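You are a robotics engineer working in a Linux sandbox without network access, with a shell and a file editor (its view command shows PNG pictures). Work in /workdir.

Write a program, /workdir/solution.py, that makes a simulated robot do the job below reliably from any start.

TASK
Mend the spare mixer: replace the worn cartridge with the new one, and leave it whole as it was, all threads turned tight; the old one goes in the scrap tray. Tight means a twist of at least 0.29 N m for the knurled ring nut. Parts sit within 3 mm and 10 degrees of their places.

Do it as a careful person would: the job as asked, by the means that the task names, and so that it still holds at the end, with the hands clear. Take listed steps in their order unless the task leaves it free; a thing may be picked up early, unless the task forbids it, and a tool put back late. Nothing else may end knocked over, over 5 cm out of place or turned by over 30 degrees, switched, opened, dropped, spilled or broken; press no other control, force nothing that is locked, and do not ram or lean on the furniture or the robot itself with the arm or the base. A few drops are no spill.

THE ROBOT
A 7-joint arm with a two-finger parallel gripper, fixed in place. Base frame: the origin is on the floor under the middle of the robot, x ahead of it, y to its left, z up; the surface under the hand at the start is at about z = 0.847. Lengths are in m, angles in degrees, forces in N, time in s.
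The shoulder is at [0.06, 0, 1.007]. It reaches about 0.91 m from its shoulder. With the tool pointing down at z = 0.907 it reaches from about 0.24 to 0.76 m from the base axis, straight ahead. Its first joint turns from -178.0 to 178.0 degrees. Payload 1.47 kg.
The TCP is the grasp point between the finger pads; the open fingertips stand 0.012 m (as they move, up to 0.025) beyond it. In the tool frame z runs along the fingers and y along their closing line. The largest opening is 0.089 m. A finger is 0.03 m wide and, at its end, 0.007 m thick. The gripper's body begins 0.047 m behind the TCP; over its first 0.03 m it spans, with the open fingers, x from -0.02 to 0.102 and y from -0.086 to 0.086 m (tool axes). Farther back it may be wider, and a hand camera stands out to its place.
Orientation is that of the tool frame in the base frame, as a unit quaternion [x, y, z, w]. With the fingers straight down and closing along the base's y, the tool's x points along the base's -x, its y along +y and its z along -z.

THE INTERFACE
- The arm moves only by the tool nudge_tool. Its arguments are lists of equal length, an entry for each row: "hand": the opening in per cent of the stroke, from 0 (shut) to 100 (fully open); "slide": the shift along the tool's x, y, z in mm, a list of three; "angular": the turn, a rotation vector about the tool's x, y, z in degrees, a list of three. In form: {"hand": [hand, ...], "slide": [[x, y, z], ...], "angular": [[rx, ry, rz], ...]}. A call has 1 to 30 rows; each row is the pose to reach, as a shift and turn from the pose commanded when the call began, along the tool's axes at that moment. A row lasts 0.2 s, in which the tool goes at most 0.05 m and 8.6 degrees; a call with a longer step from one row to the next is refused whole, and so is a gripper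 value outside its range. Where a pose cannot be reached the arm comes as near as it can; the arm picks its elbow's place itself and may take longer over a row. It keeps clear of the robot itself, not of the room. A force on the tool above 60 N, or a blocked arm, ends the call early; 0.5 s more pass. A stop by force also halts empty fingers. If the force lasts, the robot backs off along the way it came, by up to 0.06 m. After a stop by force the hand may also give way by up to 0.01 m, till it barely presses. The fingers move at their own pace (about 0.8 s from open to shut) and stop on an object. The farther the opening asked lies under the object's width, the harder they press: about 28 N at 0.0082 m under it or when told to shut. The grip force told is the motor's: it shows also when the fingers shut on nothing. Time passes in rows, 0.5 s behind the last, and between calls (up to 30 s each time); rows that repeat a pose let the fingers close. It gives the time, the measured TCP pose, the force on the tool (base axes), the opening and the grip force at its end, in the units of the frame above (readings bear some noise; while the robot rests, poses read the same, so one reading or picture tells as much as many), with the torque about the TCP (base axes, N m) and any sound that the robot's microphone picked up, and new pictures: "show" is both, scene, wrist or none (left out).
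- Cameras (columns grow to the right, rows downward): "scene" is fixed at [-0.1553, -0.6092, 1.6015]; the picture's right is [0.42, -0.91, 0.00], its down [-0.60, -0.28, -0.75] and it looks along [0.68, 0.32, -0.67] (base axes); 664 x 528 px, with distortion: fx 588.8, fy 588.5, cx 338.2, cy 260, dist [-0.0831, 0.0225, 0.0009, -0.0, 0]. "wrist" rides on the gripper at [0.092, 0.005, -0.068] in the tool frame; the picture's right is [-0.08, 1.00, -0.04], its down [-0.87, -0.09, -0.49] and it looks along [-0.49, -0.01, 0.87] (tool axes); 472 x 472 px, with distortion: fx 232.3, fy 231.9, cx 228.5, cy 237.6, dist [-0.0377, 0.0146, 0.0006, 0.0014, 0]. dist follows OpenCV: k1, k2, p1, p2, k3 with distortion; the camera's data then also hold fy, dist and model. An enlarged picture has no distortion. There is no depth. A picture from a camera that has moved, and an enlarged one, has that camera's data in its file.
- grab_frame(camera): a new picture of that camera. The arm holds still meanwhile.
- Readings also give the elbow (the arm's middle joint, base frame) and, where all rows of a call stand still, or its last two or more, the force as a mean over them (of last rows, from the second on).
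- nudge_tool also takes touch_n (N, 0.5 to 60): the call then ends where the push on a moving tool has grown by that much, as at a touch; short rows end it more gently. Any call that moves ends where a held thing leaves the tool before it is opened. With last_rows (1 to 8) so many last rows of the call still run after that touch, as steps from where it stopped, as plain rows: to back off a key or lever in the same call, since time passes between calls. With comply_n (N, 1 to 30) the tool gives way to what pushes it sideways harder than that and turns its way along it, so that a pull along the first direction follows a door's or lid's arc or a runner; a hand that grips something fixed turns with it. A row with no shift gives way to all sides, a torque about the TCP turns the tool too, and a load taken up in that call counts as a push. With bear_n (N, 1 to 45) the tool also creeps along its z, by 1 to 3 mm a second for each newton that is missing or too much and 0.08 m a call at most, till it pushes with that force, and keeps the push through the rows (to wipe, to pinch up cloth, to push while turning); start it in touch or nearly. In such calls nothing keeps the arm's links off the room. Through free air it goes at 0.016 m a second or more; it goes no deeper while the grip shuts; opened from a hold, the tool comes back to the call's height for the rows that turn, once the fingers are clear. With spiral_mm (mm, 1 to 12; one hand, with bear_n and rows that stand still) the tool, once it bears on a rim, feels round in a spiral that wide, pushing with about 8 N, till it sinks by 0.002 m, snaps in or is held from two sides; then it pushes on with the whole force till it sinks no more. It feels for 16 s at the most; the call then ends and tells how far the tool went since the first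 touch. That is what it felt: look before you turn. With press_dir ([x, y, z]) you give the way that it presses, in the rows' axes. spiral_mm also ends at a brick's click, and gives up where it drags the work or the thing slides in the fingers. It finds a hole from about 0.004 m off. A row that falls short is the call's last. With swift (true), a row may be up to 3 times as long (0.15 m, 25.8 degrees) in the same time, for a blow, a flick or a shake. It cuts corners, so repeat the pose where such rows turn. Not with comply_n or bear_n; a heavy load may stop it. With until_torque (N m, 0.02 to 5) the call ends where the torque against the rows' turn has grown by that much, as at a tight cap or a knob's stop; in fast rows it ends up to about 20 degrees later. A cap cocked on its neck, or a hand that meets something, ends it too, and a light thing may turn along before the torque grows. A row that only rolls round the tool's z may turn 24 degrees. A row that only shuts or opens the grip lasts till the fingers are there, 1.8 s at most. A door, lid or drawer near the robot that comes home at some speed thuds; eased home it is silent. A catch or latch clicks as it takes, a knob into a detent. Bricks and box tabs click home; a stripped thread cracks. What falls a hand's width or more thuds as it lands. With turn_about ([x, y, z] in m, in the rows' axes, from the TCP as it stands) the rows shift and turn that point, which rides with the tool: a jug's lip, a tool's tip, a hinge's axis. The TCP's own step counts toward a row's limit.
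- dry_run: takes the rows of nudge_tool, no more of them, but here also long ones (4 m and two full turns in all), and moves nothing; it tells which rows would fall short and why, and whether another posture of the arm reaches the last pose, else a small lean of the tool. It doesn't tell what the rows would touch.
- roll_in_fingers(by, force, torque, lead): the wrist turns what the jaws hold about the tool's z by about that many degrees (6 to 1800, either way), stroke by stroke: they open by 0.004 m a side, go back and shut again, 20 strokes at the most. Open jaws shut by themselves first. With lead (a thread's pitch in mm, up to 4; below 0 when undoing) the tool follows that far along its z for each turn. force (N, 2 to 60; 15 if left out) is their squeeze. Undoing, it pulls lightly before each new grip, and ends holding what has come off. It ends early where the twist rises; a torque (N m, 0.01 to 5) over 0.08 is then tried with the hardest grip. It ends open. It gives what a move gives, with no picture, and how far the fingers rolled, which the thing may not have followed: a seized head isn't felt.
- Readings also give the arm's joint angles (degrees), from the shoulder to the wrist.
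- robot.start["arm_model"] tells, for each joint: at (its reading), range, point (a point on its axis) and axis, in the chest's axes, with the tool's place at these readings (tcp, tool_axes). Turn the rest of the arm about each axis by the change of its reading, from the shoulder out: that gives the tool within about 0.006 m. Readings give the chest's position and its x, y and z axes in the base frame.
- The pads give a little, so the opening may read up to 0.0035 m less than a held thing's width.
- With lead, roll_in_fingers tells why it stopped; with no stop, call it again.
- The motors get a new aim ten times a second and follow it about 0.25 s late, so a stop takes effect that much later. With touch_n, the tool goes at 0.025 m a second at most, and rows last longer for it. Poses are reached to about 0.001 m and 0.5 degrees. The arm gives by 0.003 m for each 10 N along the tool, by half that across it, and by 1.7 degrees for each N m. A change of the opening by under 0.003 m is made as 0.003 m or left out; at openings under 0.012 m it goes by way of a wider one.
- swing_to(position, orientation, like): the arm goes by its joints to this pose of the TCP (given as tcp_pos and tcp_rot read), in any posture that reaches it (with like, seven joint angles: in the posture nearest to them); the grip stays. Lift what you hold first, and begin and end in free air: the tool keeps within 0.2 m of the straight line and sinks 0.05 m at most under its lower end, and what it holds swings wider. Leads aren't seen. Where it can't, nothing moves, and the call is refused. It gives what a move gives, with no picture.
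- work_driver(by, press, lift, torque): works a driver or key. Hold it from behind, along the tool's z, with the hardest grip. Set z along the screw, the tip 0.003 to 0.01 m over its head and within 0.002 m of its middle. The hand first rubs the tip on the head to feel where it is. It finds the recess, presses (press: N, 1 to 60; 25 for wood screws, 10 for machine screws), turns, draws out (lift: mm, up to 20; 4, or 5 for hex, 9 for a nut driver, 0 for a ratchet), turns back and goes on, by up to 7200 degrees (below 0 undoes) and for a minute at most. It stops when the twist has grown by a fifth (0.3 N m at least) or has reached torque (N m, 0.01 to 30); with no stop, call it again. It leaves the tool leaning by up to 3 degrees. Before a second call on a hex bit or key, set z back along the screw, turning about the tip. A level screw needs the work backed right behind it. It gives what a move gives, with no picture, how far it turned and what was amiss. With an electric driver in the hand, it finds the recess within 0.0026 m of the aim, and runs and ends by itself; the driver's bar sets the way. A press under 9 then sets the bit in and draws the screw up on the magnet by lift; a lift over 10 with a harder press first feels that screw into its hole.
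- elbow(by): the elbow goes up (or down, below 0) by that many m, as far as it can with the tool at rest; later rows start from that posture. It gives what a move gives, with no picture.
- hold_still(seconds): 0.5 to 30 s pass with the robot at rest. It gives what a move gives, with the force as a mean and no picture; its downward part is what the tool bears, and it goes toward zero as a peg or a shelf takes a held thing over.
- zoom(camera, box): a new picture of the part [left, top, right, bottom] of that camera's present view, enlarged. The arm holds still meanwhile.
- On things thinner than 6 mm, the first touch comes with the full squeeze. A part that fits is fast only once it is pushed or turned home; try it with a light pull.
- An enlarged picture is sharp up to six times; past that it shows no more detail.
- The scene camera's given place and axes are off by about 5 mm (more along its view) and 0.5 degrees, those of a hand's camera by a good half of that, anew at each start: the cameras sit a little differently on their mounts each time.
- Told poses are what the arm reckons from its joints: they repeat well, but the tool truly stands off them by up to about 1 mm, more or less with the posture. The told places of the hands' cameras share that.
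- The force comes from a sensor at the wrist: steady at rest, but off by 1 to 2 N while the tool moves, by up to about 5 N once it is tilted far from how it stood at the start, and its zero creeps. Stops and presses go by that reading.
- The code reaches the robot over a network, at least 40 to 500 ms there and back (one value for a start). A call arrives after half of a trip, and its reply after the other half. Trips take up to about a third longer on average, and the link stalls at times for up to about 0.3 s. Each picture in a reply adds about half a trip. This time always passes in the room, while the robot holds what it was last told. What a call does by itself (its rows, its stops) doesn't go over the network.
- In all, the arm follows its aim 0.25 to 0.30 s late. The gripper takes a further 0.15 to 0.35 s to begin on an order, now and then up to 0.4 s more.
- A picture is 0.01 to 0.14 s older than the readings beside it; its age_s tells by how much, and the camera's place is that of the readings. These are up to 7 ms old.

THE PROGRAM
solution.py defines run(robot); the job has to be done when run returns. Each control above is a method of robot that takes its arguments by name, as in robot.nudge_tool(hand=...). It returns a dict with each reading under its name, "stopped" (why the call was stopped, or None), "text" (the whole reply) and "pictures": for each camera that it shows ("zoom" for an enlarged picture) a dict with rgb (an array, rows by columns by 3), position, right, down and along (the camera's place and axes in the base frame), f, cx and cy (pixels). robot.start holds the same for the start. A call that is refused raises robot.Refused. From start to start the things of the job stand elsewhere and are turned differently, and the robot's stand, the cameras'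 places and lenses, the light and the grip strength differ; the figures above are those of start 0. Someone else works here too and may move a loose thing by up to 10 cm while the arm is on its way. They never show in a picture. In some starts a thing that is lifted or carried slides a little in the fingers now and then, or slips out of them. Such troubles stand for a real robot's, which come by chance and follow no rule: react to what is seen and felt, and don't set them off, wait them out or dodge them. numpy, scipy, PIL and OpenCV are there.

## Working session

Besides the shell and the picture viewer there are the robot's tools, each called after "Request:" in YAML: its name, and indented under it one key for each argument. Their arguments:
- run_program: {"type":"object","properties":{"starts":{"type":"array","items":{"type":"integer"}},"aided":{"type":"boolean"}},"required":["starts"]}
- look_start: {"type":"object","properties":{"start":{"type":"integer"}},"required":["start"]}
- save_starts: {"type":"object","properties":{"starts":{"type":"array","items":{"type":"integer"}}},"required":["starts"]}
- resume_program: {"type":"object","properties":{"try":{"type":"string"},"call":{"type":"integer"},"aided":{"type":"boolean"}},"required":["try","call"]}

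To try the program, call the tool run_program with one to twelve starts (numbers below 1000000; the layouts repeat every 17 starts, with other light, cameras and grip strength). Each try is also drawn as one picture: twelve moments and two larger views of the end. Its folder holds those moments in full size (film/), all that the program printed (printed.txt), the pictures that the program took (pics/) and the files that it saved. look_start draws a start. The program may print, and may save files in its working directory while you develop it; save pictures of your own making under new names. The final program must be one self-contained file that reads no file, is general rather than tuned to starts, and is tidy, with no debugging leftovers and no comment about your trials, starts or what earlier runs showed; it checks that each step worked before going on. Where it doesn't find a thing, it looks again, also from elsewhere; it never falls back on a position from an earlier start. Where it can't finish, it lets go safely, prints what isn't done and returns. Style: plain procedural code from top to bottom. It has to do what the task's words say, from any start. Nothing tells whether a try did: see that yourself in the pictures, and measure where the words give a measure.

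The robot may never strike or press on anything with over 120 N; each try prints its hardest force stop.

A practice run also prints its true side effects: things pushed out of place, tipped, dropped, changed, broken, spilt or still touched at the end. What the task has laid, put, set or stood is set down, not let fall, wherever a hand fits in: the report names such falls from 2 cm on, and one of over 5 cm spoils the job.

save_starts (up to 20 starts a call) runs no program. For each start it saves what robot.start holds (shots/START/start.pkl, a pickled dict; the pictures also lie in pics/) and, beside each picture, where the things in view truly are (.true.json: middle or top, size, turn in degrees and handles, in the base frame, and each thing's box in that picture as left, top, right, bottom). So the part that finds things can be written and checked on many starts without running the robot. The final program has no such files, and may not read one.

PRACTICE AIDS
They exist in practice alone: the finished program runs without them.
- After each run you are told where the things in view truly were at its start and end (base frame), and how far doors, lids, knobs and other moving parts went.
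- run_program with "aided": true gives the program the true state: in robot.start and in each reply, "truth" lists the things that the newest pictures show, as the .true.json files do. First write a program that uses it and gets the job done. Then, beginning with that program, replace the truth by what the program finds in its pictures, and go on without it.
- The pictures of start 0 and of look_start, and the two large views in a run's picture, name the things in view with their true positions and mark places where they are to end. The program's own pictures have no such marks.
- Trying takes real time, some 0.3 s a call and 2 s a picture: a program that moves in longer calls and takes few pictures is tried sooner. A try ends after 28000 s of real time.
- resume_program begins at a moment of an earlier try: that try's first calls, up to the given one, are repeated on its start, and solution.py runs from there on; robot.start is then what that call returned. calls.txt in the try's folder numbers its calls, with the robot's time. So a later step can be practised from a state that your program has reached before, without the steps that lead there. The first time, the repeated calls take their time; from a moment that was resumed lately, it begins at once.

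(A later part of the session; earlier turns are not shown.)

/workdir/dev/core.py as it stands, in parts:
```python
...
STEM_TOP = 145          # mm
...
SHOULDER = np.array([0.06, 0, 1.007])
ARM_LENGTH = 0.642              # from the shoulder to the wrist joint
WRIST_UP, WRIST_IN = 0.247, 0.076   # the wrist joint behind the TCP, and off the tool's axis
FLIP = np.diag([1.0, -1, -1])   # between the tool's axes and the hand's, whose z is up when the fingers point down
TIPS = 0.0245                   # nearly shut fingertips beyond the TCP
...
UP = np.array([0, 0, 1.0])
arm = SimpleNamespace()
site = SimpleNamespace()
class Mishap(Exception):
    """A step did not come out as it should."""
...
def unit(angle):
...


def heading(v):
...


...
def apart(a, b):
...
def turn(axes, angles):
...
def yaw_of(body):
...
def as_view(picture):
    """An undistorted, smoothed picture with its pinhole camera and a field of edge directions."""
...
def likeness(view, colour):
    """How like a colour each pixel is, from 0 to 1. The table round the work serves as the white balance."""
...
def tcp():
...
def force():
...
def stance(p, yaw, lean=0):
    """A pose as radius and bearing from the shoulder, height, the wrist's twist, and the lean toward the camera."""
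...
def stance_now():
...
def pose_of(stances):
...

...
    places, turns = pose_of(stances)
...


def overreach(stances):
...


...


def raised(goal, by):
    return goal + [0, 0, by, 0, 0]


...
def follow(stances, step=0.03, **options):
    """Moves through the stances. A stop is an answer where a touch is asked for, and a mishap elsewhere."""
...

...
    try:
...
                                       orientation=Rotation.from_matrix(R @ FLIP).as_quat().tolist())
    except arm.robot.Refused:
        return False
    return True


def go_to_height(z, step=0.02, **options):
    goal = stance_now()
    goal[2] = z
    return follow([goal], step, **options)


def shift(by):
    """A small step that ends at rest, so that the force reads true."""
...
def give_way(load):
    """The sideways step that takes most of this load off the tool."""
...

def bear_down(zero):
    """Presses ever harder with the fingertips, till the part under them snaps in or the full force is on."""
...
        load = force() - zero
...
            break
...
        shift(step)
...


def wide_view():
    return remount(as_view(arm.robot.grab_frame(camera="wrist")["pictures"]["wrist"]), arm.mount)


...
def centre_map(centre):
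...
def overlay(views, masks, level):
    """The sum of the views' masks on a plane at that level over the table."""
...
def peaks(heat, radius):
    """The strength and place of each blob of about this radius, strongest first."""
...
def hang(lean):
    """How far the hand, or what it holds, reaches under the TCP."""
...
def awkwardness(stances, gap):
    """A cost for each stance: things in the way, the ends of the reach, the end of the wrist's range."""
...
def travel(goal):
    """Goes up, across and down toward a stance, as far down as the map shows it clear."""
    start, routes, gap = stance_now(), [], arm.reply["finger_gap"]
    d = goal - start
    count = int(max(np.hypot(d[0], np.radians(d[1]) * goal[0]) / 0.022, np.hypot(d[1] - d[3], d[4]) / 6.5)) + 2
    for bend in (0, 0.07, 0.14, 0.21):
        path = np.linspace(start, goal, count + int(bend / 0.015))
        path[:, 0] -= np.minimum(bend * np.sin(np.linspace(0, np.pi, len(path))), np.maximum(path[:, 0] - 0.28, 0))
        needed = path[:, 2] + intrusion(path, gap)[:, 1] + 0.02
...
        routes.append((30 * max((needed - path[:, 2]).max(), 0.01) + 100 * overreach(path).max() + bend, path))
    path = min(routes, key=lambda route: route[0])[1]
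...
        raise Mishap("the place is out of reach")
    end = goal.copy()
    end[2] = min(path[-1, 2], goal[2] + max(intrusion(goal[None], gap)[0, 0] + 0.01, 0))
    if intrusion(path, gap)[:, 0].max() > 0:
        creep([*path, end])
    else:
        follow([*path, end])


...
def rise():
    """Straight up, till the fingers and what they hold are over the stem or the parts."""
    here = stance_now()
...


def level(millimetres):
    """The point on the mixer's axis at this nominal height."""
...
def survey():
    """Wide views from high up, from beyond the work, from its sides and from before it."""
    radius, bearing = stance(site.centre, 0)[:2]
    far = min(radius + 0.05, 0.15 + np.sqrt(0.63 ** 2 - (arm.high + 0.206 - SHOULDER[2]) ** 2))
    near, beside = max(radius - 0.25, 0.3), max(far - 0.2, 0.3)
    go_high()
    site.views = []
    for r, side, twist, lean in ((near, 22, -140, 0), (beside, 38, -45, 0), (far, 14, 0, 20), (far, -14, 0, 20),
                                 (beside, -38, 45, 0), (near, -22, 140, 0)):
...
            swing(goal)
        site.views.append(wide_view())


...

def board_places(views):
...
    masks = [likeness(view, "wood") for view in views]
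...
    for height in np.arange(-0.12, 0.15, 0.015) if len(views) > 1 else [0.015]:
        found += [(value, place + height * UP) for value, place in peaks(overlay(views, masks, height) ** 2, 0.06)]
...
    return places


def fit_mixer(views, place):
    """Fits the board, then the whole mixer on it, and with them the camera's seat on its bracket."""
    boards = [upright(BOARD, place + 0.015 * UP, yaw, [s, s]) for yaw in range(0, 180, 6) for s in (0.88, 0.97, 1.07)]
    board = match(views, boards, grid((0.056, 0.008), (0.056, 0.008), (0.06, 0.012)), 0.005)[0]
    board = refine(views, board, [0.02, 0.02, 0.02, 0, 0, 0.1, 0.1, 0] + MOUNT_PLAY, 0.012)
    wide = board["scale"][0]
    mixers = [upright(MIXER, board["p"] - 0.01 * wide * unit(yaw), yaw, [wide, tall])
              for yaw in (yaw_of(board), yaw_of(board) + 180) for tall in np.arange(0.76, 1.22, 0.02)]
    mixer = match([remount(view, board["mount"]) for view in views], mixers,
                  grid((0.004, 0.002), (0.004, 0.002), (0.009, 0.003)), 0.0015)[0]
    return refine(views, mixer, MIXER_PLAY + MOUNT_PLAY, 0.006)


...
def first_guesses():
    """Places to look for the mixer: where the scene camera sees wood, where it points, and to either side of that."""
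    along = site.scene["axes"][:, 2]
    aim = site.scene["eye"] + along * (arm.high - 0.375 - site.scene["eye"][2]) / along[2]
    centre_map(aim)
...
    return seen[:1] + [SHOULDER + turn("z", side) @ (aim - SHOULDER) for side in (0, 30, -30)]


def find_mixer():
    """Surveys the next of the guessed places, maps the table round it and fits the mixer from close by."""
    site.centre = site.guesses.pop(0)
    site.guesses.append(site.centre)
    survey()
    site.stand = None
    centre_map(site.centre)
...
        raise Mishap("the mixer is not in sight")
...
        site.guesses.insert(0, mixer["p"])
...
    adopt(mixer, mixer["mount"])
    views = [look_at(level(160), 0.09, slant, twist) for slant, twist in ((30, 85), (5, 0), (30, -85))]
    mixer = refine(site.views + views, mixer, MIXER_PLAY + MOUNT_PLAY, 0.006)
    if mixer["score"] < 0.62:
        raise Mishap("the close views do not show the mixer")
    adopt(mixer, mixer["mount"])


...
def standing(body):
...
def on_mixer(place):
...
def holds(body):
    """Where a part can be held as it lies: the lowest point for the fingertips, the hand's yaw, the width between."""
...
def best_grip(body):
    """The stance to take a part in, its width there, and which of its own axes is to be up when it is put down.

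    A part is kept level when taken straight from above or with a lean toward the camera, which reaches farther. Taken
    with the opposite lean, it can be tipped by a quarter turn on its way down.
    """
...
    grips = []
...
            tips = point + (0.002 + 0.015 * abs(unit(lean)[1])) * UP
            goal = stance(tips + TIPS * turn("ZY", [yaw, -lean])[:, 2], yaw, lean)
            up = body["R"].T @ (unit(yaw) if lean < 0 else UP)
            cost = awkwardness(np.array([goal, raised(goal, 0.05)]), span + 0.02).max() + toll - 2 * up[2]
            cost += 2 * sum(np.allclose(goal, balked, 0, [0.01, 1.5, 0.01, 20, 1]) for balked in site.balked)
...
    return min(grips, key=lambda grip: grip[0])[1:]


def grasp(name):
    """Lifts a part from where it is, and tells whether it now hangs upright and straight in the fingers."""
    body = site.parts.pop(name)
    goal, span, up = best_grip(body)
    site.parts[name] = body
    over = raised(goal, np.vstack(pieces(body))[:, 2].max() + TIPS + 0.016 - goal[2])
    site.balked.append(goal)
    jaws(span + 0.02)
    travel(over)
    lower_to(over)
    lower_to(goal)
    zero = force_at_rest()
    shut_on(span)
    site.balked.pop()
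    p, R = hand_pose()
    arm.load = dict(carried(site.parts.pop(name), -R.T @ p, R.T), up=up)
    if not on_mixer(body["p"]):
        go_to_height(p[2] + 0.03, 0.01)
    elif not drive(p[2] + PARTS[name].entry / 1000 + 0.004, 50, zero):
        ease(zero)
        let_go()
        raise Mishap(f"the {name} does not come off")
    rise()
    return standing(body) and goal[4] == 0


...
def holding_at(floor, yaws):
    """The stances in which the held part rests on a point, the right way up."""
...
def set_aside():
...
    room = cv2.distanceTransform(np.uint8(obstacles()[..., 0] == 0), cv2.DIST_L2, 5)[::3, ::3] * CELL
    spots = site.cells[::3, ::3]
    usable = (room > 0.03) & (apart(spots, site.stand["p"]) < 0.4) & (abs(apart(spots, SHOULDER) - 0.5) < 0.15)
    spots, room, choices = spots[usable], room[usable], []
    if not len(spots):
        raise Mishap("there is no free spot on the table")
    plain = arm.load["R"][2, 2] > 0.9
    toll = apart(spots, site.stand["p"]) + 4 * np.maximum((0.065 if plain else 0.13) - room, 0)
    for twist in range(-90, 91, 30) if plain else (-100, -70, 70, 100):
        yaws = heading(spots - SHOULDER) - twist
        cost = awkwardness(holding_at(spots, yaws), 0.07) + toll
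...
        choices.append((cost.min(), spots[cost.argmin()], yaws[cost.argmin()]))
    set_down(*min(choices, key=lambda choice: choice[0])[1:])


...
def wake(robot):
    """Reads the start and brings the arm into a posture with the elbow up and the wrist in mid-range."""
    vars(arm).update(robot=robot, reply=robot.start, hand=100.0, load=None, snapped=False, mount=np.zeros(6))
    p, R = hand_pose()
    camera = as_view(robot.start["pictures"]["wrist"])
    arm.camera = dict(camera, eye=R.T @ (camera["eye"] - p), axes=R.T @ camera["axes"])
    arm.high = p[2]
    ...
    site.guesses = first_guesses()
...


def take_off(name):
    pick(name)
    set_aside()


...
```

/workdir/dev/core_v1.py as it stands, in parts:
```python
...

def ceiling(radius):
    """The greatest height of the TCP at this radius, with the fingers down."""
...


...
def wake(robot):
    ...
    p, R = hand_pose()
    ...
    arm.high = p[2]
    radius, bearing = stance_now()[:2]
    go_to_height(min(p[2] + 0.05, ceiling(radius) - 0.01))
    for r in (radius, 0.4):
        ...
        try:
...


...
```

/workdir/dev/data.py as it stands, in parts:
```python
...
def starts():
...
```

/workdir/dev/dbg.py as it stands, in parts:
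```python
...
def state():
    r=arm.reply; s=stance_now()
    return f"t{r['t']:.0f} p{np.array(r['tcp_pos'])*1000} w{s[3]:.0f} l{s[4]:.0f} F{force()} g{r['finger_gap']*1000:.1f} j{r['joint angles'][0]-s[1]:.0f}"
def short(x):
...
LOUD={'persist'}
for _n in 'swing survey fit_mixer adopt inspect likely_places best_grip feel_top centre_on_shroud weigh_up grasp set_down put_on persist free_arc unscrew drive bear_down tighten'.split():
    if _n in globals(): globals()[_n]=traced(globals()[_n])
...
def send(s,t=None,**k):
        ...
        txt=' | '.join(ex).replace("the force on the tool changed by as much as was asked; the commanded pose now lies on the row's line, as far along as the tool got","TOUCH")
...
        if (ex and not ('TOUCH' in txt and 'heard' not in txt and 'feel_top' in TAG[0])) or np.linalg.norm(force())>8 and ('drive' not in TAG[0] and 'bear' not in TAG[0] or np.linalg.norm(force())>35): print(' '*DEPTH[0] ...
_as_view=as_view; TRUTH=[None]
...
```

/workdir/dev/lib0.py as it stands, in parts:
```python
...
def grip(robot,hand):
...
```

```bash
cd /workdir/dev; python - <<'E'
s=open('core.py').read()
def rep(a,b,n=1):
    global s
    assert s.count(a)==n,(a,s.count(a))
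    s=s.replace(a,b)
def between(a,b,new):
    global s
    i=s.index(a); j=s.index(b,i) if b else len(s)
    s=s[:i]+new+s[j:]
between('def ceiling(radius):','def raised','''def wrists(stances):
    """Where the wrist joint stands in each stance, seen from the shoulder."""
    places, turns = pose_of(stances)
    across = np.cross(turns[..., 2], np.cross(unit(stances[..., 1]), turns[..., 2]))
    across /= np.linalg.norm(across, axis=-1, keepdims=True)
    return places + WRIST_UP * turns[..., 2] - WRIST_IN * across - SHOULDER


def overreach(stances):
    return np.maximum(np.linalg.norm(wrists(stances), axis=-1) - ARM_LENGTH, 0)


def ceiling(stances):
    """The greatest height to which each stance can be raised."""
    x, y, z = wrists(stances).T
    return stances[..., 2] - z + np.sqrt(np.maximum(ARM_LENGTH ** 2 - x ** 2 - y ** 2, 0))


''')
rep('''        path[:, 2] = max(needed.max(), start[2], goal[2])
        for _ in range(int((path[0, 2] - level(90)[2]) / 0.003)):
            path[:, 2] -= 0.003 * (overreach(path) > 0)
''','''        path[:, 2] = np.clip(ceiling(path), min(start[2], goal[2]), max(needed.max(), start[2], goal[2]))
''')
rep('if overreach(path).max() > 0.006:','if overreach(path[-1]) > 0.006 or path[-1, 2] < goal[2] - 0.03:')
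rep('''    radius, _, z, _, lean = stance_now()
    over = level(STEM_TOP + 15 if apart(tcp(), site.stand["p"]) < 0.06 else 70)[2] + hang(lean) + 0.015
    go_to_height(max(z, min(over, ceiling(radius))), 0.01)''','''    here = stance_now()
    over = level(STEM_TOP + 15 if apart(tcp(), site.stand["p"]) < 0.06 else 70)[2] + hang(here[4]) + 0.015
    go_to_height(max(here[2], min(over, ceiling(here))), 0.01)''')
between('    radius, bearing = stance_now()[:2]\n    go_to_height(min(p[2] + 0.05','def take_off','''    go_to_height(min(p[2] + 0.05, ceiling(stance_now()) - 0.01))
    radius, bearing, z = stance_now()[:3]
    if not swing(np.array([radius, bearing, z, 0, 0])):
        swing(np.array([0.4, bearing, z, 0, 0]))


''')
rep('''def go_to_height(''','''def swing(goal):
    """Goes by the joints to a stance in free air, with the elbow up and in line; tells whether the arm could."""
    p, R = pose_of(goal)
    try:
        arm.reply = arm.robot.swing_to(position=p.tolist(), like=[float(goal[1]), 0, 0, 90, 0, 90, float(goal[3])],
                                       orientation=Rotation.from_matrix(R @ FLIP).as_quat().tolist())
    except arm.robot.Refused:
        return False
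    return True


def go_to_height(''')
rep('''        follow([np.array([r, bearing + side + site.swerve, arm.high, twist, lean])], 0.04)
''','''        goal = np.array([r, bearing + side + site.swerve, arm.high, twist, lean])
        follow([goal], 0.04)
        if abs(arm.reply["joint angles"][0] - goal[1]) > 20:
            swing(goal)
''')
between('def bear_down','def wide_view','''def bear_down(zero):
    """Presses ever harder with the fingertips, till the part under them snaps in or the full force is on."""
    gone = np.zeros(3)
    for _ in range(25):
        load = force() - zero
        if load[2] > 47 or arm.snapped:
            break
        step = give_way(load) - min(0.003, 0.0005 * (50 - load[2])) * UP
        shift(step)
        gone += step
    shift(-gone)


''')
between('def board_places','def fit_mixer','''def board_places(views):
    """Where the views agree on a wooden patch of the board's size, at any likely height, clearest first."""
    masks = [likeness(view, "wood") for view in views]
    found, places = [], []
    for height in np.arange(-0.12, 0.15, 0.015) if len(views) > 1 else [0.015]:
        found += [(value, place + height * UP) for value, place in peaks(overlay(views, masks, height) ** 2, 0.06)]
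    for _, place in sorted(found, key=lambda peak: -peak[0]):
        if 0.38 < apart(place, SHOULDER) < 0.8 and all(apart(place, other) > 0.09 for other in places):
            places.append(place)
    return places


''')
rep('''    seen = [place for place in board_places([site.scene]) if 0.38 < apart(place, SHOULDER) < 0.8]
    return seen[:1] +''','''    seen = sorted(board_places([site.scene])[:2], key=lambda place: apart(place, aim) > 0.2)
    return seen[:1] +''')
rep('''    mixer = fit_mixer(site.views, (board_places(site.views + [site.scene]) or [site.centre])[0])
    if mixer["score"] < 0.62:''','''    places = board_places(site.views + [site.scene])[:4] or [site.centre]
    mixer = max((fit_mixer(site.views, place) for place in places), key=lambda fit: fit["score"])
    if mixer["score"] < 0.5:''')
rep('''    if apart(mixer["p"], site.centre) > 0.13:
        site.guesses.insert(0, mixer["p"])
        raise Mishap("the mixer is at the edge of the views")''','''    if apart(mixer["p"], site.centre) > 0.08:
        site.guesses.insert(0, mixer["p"])
        raise Mishap("the views are not centred on the mixer")''')
between('    keyed = standing(body)','def grasp','''    points, yaws, spans = zip(*holds(body))
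    homes = np.zeros(len(yaws))
    if standing(body) and body["name"] in ("lever", "new cartridge"):
        homes = awkwardness(stance(level(STEM_TOP), np.array(yaws) - yaw_of(body) + yaw_of(site.stand)), spans[0] + 0.02)
    grips = []
    for point, yaw, span, home in zip(points, yaws, spans, homes - homes.min()):
        tolls = {0: home} if on_mixer(point) else {0: home, 30: 8, -28: 12} if standing(body) else {0: 0, 30: 3, -28: 0}
        for lean, toll in tolls.items():
            tips = point + (0.002 + 0.015 * abs(unit(lean)[1])) * UP
            goal = stance(tips + TIPS * turn("ZY", [yaw, -lean])[:, 2], yaw, lean)
            up = body["R"].T @ (unit(yaw) if lean < 0 else UP)
            cost = awkwardness(np.array([goal, raised(goal, 0.05)]), span + 0.02).max() + toll - 2 * up[2]
            cost += 2 * sum(np.allclose(goal, balked, 0, [0.01, 1.5, 0.01, 20, 1]) for balked in site.balked)
            grips.append((cost + 0.002 * abs(lean), goal, span, up))
    return min(grips, key=lambda grip: grip[0])[1:]


''')
rep('''        cost = awkwardness(holding_at(spots, yaws), 0.07) + toll
''','''        cost = awkwardness(holding_at(spots, yaws), 0.07) + toll
        for lean in () if plain else (0, -28):
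            cost += awkwardness(stance(spots + 0.03 * UP, yaws + heading(arm.load["R"][:, 2]), lean), 0.07)
''')
rep('"""Puts the held part on a free spot near the mixer."""','"""Puts the held part on a free spot near the mixer, with room to take it up again."""')
open('core.py','w').write(s)
d=open('dbg.py').read()
d=d.replace("g{r['finger_gap']*1000:.1f}\"","g{r['finger_gap']*1000:.1f} j{r['joint angles'][0]-s[1]:.0f}\"").replace("'survey fit_mixer","'swing survey fit_mixer")
d=d.replace("        if (ex and not","        if 'drive' in TAG[0] and arm.load and 'worn' in arm.load['name']: print('    pull',np.array(s[-1]),state(),np.array(r['moment'])*100,np.array(r['joint angles']))\n        if (ex and not")
open('dbg.py','w').write(d)
E
cat > d2.py <<'E'
import pickle,glob,numpy as np
from PIL import Image
def load(run):
    M=pickle.load(open(f'{run}/meta2.pkl','rb')); P={}
    for f in glob.glob(f'{run}/pics/*.png'):
        im=np.array(Image.open(f).convert('RGB')); P[int(im.sum())]=(im,f)
    for m in M:
        if m['sum'] in P: m['pic']['rgb'],m['file']=P[m['sum']]
    return [m for m in M if 'file' in m]
E
cat > t1.py <<'E'
import core as c,d2,glob,numpy as np,time,data
np.set_printoptions(precision=3,suppress=True)
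def guess(pic,high):
    c.arm.high=high; c.site.scene=c.as_view(pic); g=c.first_guesses(); return g
for r in sorted(glob.glob('../runs/013_*')):
    M=d2.load(r); sc=[m for m in M if 'scene' in m['file']][0]
    g=guess(sc['pic'],sc['pose'][0][2]); true=M[-1]['stand']['p'] if M[-1]['stand'] else np.array([.52,-.422,.597])
    print(r[-2:],[round(c.apart(x,true),2) for x in g],[round(c.apart(x,true),2) for x in c.board_places([c.site.scene])])
    if r.endswith('33'):
        V=[c.as_view(m['pic']) for m in M if m['tag']=='survey()']
        for k in range(2):
            c.centre_map(g[k]); P=c.board_places(V[6*k:6*k+6]+[c.site.scene])[:4]
            for p in P:
                f=c.fit_mixer(V[6*k:6*k+6],p); print('   ',p,f['p'],round(f['score'],2))
for n,P,p,T in data.starts():
    if 'centre' not in T.get('chrome shroud',{}): continue
    true=np.array(T['chrome shroud']['centre']); g=guess(P['scene'],p[2])
    print(n,[float(round(c.apart(x,true),2)) for x in g[:2]],end='; ')
E
python t1.py 2>&1 | sed 's/np.float64//g'
```

```text
24 [(0.01), (0.24), (0.21), (0.59)] [(0.01)]
31 [(0.04), (0.3), (0.16), (0.59)] [(0.04)]
32 [(0.08), (0.23), (0.13), (0.56)] [(0.08), (0.16)]
33 [(0.19), (0.26), (0.14), (0.58)] [(0.19), (0.03)]
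    [ 0.344 -0.269  0.7  ] [ 0.372 -0.241  0.686] 0.29
    [ 0.569 -0.454  0.505] [ 0.527 -0.428  0.588] 0.72
    [ 0.479 -0.429  0.625] [ 0.52  -0.423  0.595] 0.82
    [ 0.334 -0.404  0.505] [ 0.357 -0.377  0.463] 0.18
    [ 0.344 -0.269  0.7  ] [ 0.342 -0.224  0.698] 0.18
    [ 0.549 -0.419  0.55 ] [ 0.521 -0.423  0.592] 0.81
    [ 0.569 -0.574  0.76 ] [ 0.555 -0.558  0.79 ] 0.21
35 [(0.02), (0.21), (0.1), (0.46)] [(0.02), (0.28), (0.21)]
36 [(0.09), (0.34), (0.08), (0.66)] [(0.09)]
37 [(0.01), (0.26), (0.61), (0.23)] [(0.01)]
39 [(0.04), (0.12), (0.19), (0.42)] [(0.04)]
40 [(0.34), (0.29), (0.14), (0.54)] [(0.01), (0.34)]
42 [(0.02), (0.34), (0.08), (0.64)] [(0.02)]
43 [(0.0), (0.27), (0.24), (0.62)] [(0.0)]
44 [(0.04), (0.08), (0.37), (0.25)] [(0.04)]
0 [0.04, 0.14]; 1 [0.08, 0.29]; 2 [0.1, 0.17]; 3 [0.03, 0.35]; 4 [0.05, 0.24]; 5 [0.01, 0.2]; 6 [0.03, 0.26]; 7 [0.05, 0.31]; 8 [0.07, 0.04]; 9 [0.02, 0.36]; 10 [0.01, 0.18]; 11 [0.03, 0.08]; 12 [0.09, 0.03]; 13 [0.04, 0.05]; 14 [0.03, 0.37]; 15 [0.03, 0.21]; 16 [0.01, 0.07]; 17 [0.01, 0.08]; 19 [0.08, 0.14]; 20 [0.66, 0.44]; 21 [0.06, 0.06]; 22 [0.06, 0.24]; 23 [0.36, 0.35]; 24 [0.01, 0.24]; 26 [0.01, 0.25]; 27 [0.03, 0.36]; 28 [0.05, 0.28]; 29 [0.02, 0.11]; 30 [0.03, 0.22]; 
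```

```bash
cd /workdir/dev; python - <<'E'
s=open('core.py').read()
a='''    seen = sorted(board_places([site.scene])[:2], key=lambda place: apart(place, aim) > 0.2)
    return seen[:1] +'''
assert a in s
s=s.replace(a,'''    return board_places([site.scene])[:2] +''')
open('core.py','w').write(s)
E
python t1.py 2>&1 | tail -1; awk 'length>120' core.py; cat core.py dbg.py > ../solution.py
```

```text
0 [0.04, 0.14]; 1 [0.08, 0.24]; 2 [0.1, 0.17]; 3 [0.03, 0.62]; 4 [0.05, 0.22]; 5 [0.01, 0.7]; 6 [0.03, 0.31]; 7 [0.05, 0.31]; 8 [0.07, 0.04]; 9 [0.02, 0.36]; 10 [0.01, 0.18]; 11 [0.03, 0.08]; 12 [0.09, 0.03]; 13 [0.04, 0.05]; 14 [0.03, 0.37]; 15 [0.03, 0.21]; 16 [0.01, 0.27]; 17 [0.01, 0.08]; 19 [0.08, 0.14]; 20 [0.66, 0.02]; 21 [0.06, 0.06]; 22 [0.06, 0.25]; 23 [0.0, 0.36]; 24 [0.01, 0.24]; 26 [0.01, 0.25]; 27 [0.03, 0.36]; 28 [0.05, 0.26]; 29 [0.02, 0.11]; 30 [0.03, 0.26];         homes = awkwardness(stance(level(STEM_TOP), np.array(yaws) - yaw_of(body) + yaw_of(site.stand)), spans[0] + 0.02)
```

Request:
run_program:
  starts: [24,41,58,32,33,40,31,45,46,47,38,34]

```text
start 24: the program ran to its end; ended at 989 s after 616 calls; force stops 0; side effects: none; picture: runs/015_start24/film.png
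truly, at the start (base frame, m): new cartridge middle [0.536, -0.459, 0.683], turned -126.0 degrees; chrome shroud middle [0.623, -0.395, 0.746], turned -136.0 degrees; mixer lever middle [0.606, -0.377, 0.777], turned -136.0 degrees; scrap tray top [0.485, -0.565, 0.659], turned 127.0 degrees; deodorant can middle [0.326, -0.454, 0.732], turned 18.0 degrees; soap refill bottle middle [0.423, -0.362, 0.749], turned -179.0 degrees; scrap tray middle [0.485, -0.565, 0.667], turned 127.0 degrees
truly, at the end (base frame, m): new cartridge middle [0.622, -0.394, 0.752], turned -136.0 degrees; knurled ring nut middle [0.623, -0.395, 0.744], turned -82.0 degrees; chrome shroud middle [0.623, -0.395, 0.746], turned -171.0 degrees; mixer lever middle [0.606, -0.377, 0.777], turned -136.0 degrees; worn cartridge middle [0.478, -0.558, 0.686], turned 122.0 degrees; scrap tray top [0.485, -0.565, 0.659], turned 127.0 degrees; soap refill bottle middle [0.423, -0.362, 0.749], turned -179.0 degrees; leaflet middle [0.808, -0.607, 0.777], turned -145.0 degrees; scrap tray middle [0.485, -0.565, 0.667], turned 127.0 degrees; deodorant can middle [0.326, -0.454, 0.732], turned 18.0 degrees

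start 41: the program ran to its end; ended at 846 s after 524 calls; force stops 0; side effects: none; picture: runs/015_start41/film.png
truly, at the start (base frame, m): new cartridge middle [0.536, -0.459, 0.683], turned -126.0 degrees; chrome shroud middle [0.623, -0.395, 0.746], turned -136.0 degrees; mixer lever middle [0.606, -0.377, 0.777], turned -136.0 degrees; scrap tray top [0.485, -0.565, 0.659], turned 127.0 degrees; toothbrush cup middle [0.503, -0.244, 0.702], turned -149.0 degrees; bath salt box middle [0.311, -0.343, 0.702], turned -59.0 degrees
truly, at the end (base frame, m): new cartridge middle [0.622, -0.394, 0.752], turned -136.0 degrees; knurled ring nut middle [0.623, -0.395, 0.744], turned -65.0 degrees; chrome shroud middle [0.623, -0.395, 0.746], turned -83.0 degrees; mixer lever middle [0.606, -0.377, 0.777], turned -136.0 degrees; worn cartridge middle [0.472, -0.548, 0.686], turned 136.0 degrees; scrap tray top [0.485, -0.565, 0.659], turned 127.0 degrees; toothbrush cup middle [0.503, -0.244, 0.702], turned -149.0 degrees; leaflet middle [0.808, -0.607, 0.777], turned -145.0 degrees; scrap tray middle [0.485, -0.565, 0.667], turned 127.0 degrees; bath salt box middle [0.311, -0.343, 0.702], turned -59.0 degrees

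start 58: the program ran to its end; ended at 1175 s after 722 calls; force stops 0; side effects: none; picture: runs/015_start58/film.png
truly, at the start (base frame, m): new cartridge middle [0.536, -0.459, 0.683], turned -126.0 degrees; chrome shroud middle [0.623, -0.395, 0.746], turned -136.0 degrees; mixer lever middle [0.606, -0.377, 0.777], turned -136.0 degrees; scrap tray top [0.485, -0.565, 0.659], turned 127.0 degrees; deodorant can middle [0.326, -0.454, 0.732], turned 18.0 degrees
truly, at the end (base frame, m): new cartridge middle [0.622, -0.394, 0.752], turned -137.0 degrees; knurled ring nut middle [0.623, -0.395, 0.744], turned -32.0 degrees; chrome shroud middle [0.623, -0.395, 0.746], turned -134.0 degrees; mixer lever middle [0.606, -0.377, 0.777], turned -137.0 degrees; worn cartridge middle [0.469, -0.547, 0.686], turned 139.0 degrees; scrap tray top [0.485, -0.565, 0.659], turned 127.0 degrees; toothbrush cup middle [0.503, -0.244, 0.702], turned -149.0 degrees; deodorant can middle [0.326, -0.454, 0.732], turned 18.0 degrees; leaflet middle [0.808, -0.607, 0.777], turned -145.0 degrees; scrap tray middle [0.485, -0.565, 0.667], turned 127.0 degrees

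start 32: the program ran to its end; ended at 1071 s after 618 calls; force stops 0; side effects: none; picture: runs/015_start32/film.png
truly, at the start (base frame, m): new cartridge middle [0.492, -0.395, 0.756], turned -79.0 degrees; chrome shroud middle [0.622, -0.32, 0.831], turned -136.0 degrees; mixer lever middle [0.602, -0.299, 0.868], turned -136.0 degrees; scrap tray top [0.433, -0.532, 0.727], turned -132.0 degrees; soap refill bottle middle [0.434, -0.231, 0.83], turned 76.0 degrees
truly, at the end (base frame, m): new cartridge middle [0.621, -0.319, 0.839], turned -136.0 degrees; knurled ring nut middle [0.622, -0.32, 0.829], turned -101.0 degrees; chrome shroud middle [0.622, -0.32, 0.831], turned -136.0 degrees; mixer lever middle [0.602, -0.299, 0.868], turned -136.0 degrees; worn cartridge middle [0.432, -0.532, 0.76], turned 44.0 degrees; scrap tray top [0.434, -0.533, 0.727], turned -132.0 degrees; soap refill bottle middle [0.434, -0.231, 0.83], turned 76.0 degrees

start 33: the program ran to its end; ended at 829 s after 517 calls; force stops 0; side effects: none; picture: runs/015_start33/film.png
truly, at the start (base frame, m): new cartridge middle [0.451, -0.575, 0.622], turned 133.0 degrees; chrome shroud middle [0.52, -0.422, 0.683], turned -135.0 degrees; mixer lever middle [0.501, -0.402, 0.714], turned -135.0 degrees; scrap tray top [0.271, -0.568, 0.598], turned 102.0 degrees; toothbrush cup middle [0.24, -0.296, 0.641], turned -115.0 degrees
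truly, at the end (base frame, m): new cartridge middle [0.519, -0.421, 0.69], turned -136.0 degrees; knurled ring nut middle [0.52, -0.422, 0.682], turned 76.0 degrees; chrome shroud middle [0.52, -0.422, 0.683], turned -132.0 degrees; mixer lever middle [0.501, -0.402, 0.714], turned -136.0 degrees; worn cartridge middle [0.272, -0.565, 0.625], turned -163.0 degrees; scrap tray top [0.271, -0.568, 0.598], turned 102.0 degrees; leaflet middle [0.719, -0.632, 0.716], turned -124.0 degrees

start 40: the program ran to its end; ended at 1180 s after 577 calls; force stops 0; side effects: none; picture: runs/015_start40/film.png
truly, at the start (base frame, m): new cartridge middle [0.459, -0.179, 0.785], turned 85.0 degrees; chrome shroud middle [0.548, -0.102, 0.854], turned -104.0 degrees; mixer lever middle [0.52, -0.095, 0.888], turned -104.0 degrees; scrap tray top [0.41, -0.296, 0.759], turned 27.0 degrees; scrap tray middle [0.41, -0.296, 0.768], turned 27.0 degrees
truly, at the end (base frame, m): new cartridge middle [0.547, -0.101, 0.861], turned -103.0 degrees; knurled ring nut middle [0.548, -0.102, 0.852], turned -111.0 degrees; chrome shroud middle [0.548, -0.102, 0.854], turned -148.0 degrees; mixer lever middle [0.52, -0.095, 0.888], turned -104.0 degrees; worn cartridge middle [0.41, -0.295, 0.789], turned -134.0 degrees; scrap tray top [0.41, -0.296, 0.759], turned 27.0 degrees; hand cream tube middle [0.654, 0.02, 0.823], turned -106.0 degrees; soap refill bottle middle [0.471, 0.111, 0.852], turned 159.0 degrees; leaflet middle [0.805, -0.2, 0.896], turned -121.0 degrees; scrap tray middle [0.41, -0.296, 0.768], turned 27.0 degrees

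start 31: the program ran to its end; ended at 916 s after 558 calls; force stops 0; side effects: none; picture: runs/015_start31/film.png
truly, at the start (base frame, m): new cartridge middle [0.303, -0.436, 0.668], turned 33.0 degrees; chrome shroud middle [0.465, -0.386, 0.73], turned -138.0 degrees; mixer lever middle [0.446, -0.366, 0.761], turned -138.0 degrees; scrap tray top [0.348, -0.575, 0.645], turned 153.0 degrees; toothpaste tube middle [0.178, -0.393, 0.717], turned 139.0 degrees; soap refill bottle middle [0.3, -0.239, 0.734], turned 25.0 degrees
truly, at the end (base frame, m): new cartridge middle [0.464, -0.385, 0.736], turned -137.0 degrees; knurled ring nut middle [0.465, -0.386, 0.728], turned -78.0 degrees; chrome shroud middle [0.465, -0.386, 0.73], turned -133.0 degrees; mixer lever middle [0.446, -0.366, 0.761], turned -137.0 degrees; worn cartridge middle [0.345, -0.574, 0.671], turned -150.0 degrees; scrap tray top [0.348, -0.575, 0.645], turned 153.0 degrees; soap refill bottle middle [0.3, -0.239, 0.734], turned 25.0 degrees; scrap tray middle [0.348, -0.575, 0.652], turned 153.0 degrees; toothpaste tube middle [0.178, -0.393, 0.717], turned 139.0 degrees; leaflet middle [0.598, -0.705, 0.761], turned -125.0 degrees

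start 45: the program ran to its end; ended at 882 s after 541 calls; force stops 0; side effects: none; picture: runs/015_start45/film.png
truly, at the start (base frame, m): new cartridge middle [0.536, -0.388, 0.847], turned -156.0 degrees; chrome shroud middle [0.579, -0.227, 0.922], turned -124.0 degrees; mixer lever middle [0.555, -0.211, 0.96], turned -124.0 degrees; scrap tray top [0.445, -0.465, 0.819], turned -9.0 degrees; plaster box middle [0.221, -0.325, 0.878], turned 97.0 degrees
truly, at the end (base frame, m): new cartridge middle [0.578, -0.226, 0.93], turned -124.0 degrees; knurled ring nut middle [0.579, -0.227, 0.921], turned 104.0 degrees; chrome shroud middle [0.579, -0.227, 0.922], turned -56.0 degrees; mixer lever middle [0.555, -0.21, 0.96], turned -124.0 degrees; worn cartridge middle [0.445, -0.464, 0.852], turned -121.0 degrees; scrap tray top [0.446, -0.465, 0.819], turned -9.0 degrees; hand cream tube middle [0.396, -0.232, 0.889], turned -25.0 degrees

start 46: the program ran to its end; ended at 1069 s after 538 calls; force stops 0; side effects: none; picture: runs/015_start46/film.png
truly, at the start (base frame, m): new cartridge middle [0.558, -0.402, 0.844], turned 65.0 degrees; chrome shroud middle [0.527, -0.325, 0.923], turned -140.0 degrees; mixer lever middle [0.507, -0.302, 0.963], turned -140.0 degrees; scrap tray top [0.352, -0.416, 0.815], turned 101.0 degrees; cream cleanser middle [0.424, -0.157, 0.922], turned 116.0 degrees; scrap tray middle [0.352, -0.416, 0.825], turned 101.0 degrees
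truly, at the end (base frame, m): new cartridge middle [0.526, -0.324, 0.931], turned -141.0 degrees; knurled ring nut middle [0.527, -0.325, 0.921], turned -77.0 degrees; chrome shroud middle [0.527, -0.325, 0.923], turned -157.0 degrees; mixer lever middle [0.508, -0.302, 0.963], turned -141.0 degrees; worn cartridge middle [0.352, -0.417, 0.849], turned -164.0 degrees; scrap tray top [0.352, -0.416, 0.815], turned 101.0 degrees; cream cleanser middle [0.424, -0.157, 0.922], turned 116.0 degrees; scrap tray middle [0.352, -0.416, 0.825], turned 101.0 degrees; leaflet middle [0.757, -0.542, 0.954], turned -133.0 degrees

start 47: the program ran to its end; ended at 1027 s after 596 calls; force stops 0; side effects: none; picture: runs/015_start47/film.png
truly, at the start (base frame, m): new cartridge middle [0.149, -0.604, 0.798], turned 136.0 degrees; chrome shroud middle [0.232, -0.515, 0.868], turned -168.0 degrees; mixer lever middle [0.226, -0.489, 0.902], turned -168.0 degrees; scrap tray top [0.03, -0.629, 0.772], turned 148.0 degrees
truly, at the end (base frame, m): new cartridge middle [0.232, -0.514, 0.875], turned -166.0 degrees; knurled ring nut middle [0.232, -0.515, 0.866], turned -127.0 degrees; chrome shroud middle [0.232, -0.515, 0.868], turned 169.0 degrees; mixer lever middle [0.227, -0.489, 0.902], turned -168.0 degrees; worn cartridge middle [0.03, -0.626, 0.802], turned 179.0 degrees; scrap tray top [0.03, -0.629, 0.772], turned 148.0 degrees; scrap tray middle [0.03, -0.629, 0.78], turned 148.0 degrees; leaflet middle [0.286, -0.833, 0.901], turned -154.0 degrees

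start 38: the program ran to its end; ended at 941 s after 541 calls; force stops 0; side effects: none; picture: runs/015_start38/film.png
truly, at the start (base frame, m): new cartridge middle [0.389, -0.242, 0.813], turned -3.0 degrees; chrome shroud middle [0.504, -0.332, 0.895], turned -132.0 degrees; mixer lever middle [0.481, -0.31, 0.935], turned -132.0 degrees; scrap tray top [0.333, -0.404, 0.782], turned -151.0 degrees
truly, at the end (base frame, m): new cartridge middle [0.503, -0.33, 0.903], turned -132.0 degrees; knurled ring nut middle [0.504, -0.332, 0.893], turned -19.0 degrees; chrome shroud middle [0.504, -0.332, 0.895], turned -99.0 degrees; mixer lever middle [0.48, -0.311, 0.935], turned -131.0 degrees; worn cartridge middle [0.334, -0.402, 0.817], turned -165.0 degrees; scrap tray top [0.333, -0.404, 0.782], turned -151.0 degrees

start 34: the program ran to its end; ended at 1483 s after 829 calls; force stops 0; side effects: none; picture: runs/015_start34/film.png
truly, at the start (base frame, m): new cartridge middle [0.296, -0.338, 0.879], turned 178.0 degrees; chrome shroud middle [0.491, -0.304, 0.953], turned -134.0 degrees; mixer lever middle [0.471, -0.284, 0.989], turned -134.0 degrees; scrap tray top [0.362, -0.493, 0.852], turned -146.0 degrees; deodorant can middle [0.312, -0.24, 0.933], turned -88.0 degrees; plaster box middle [0.648, -0.164, 0.908], turned 58.0 degrees
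truly, at the end (base frame, m): new cartridge middle [0.49, -0.303, 0.96], turned -135.0 degrees; knurled ring nut middle [0.491, -0.304, 0.951], turned -22.0 degrees; chrome shroud middle [0.491, -0.304, 0.953], turned -116.0 degrees; mixer lever middle [0.471, -0.284, 0.989], turned -135.0 degrees; worn cartridge middle [0.361, -0.491, 0.883], turned -165.0 degrees; scrap tray top [0.362, -0.493, 0.852], turned -146.0 degrees; deodorant can middle [0.312, -0.24, 0.933], turned -88.0 degrees; plaster box middle [0.658, -0.166, 0.908], turned 65.0 degrees; scrap tray middle [0.362, -0.493, 0.86], turned -146.0 degrees
```

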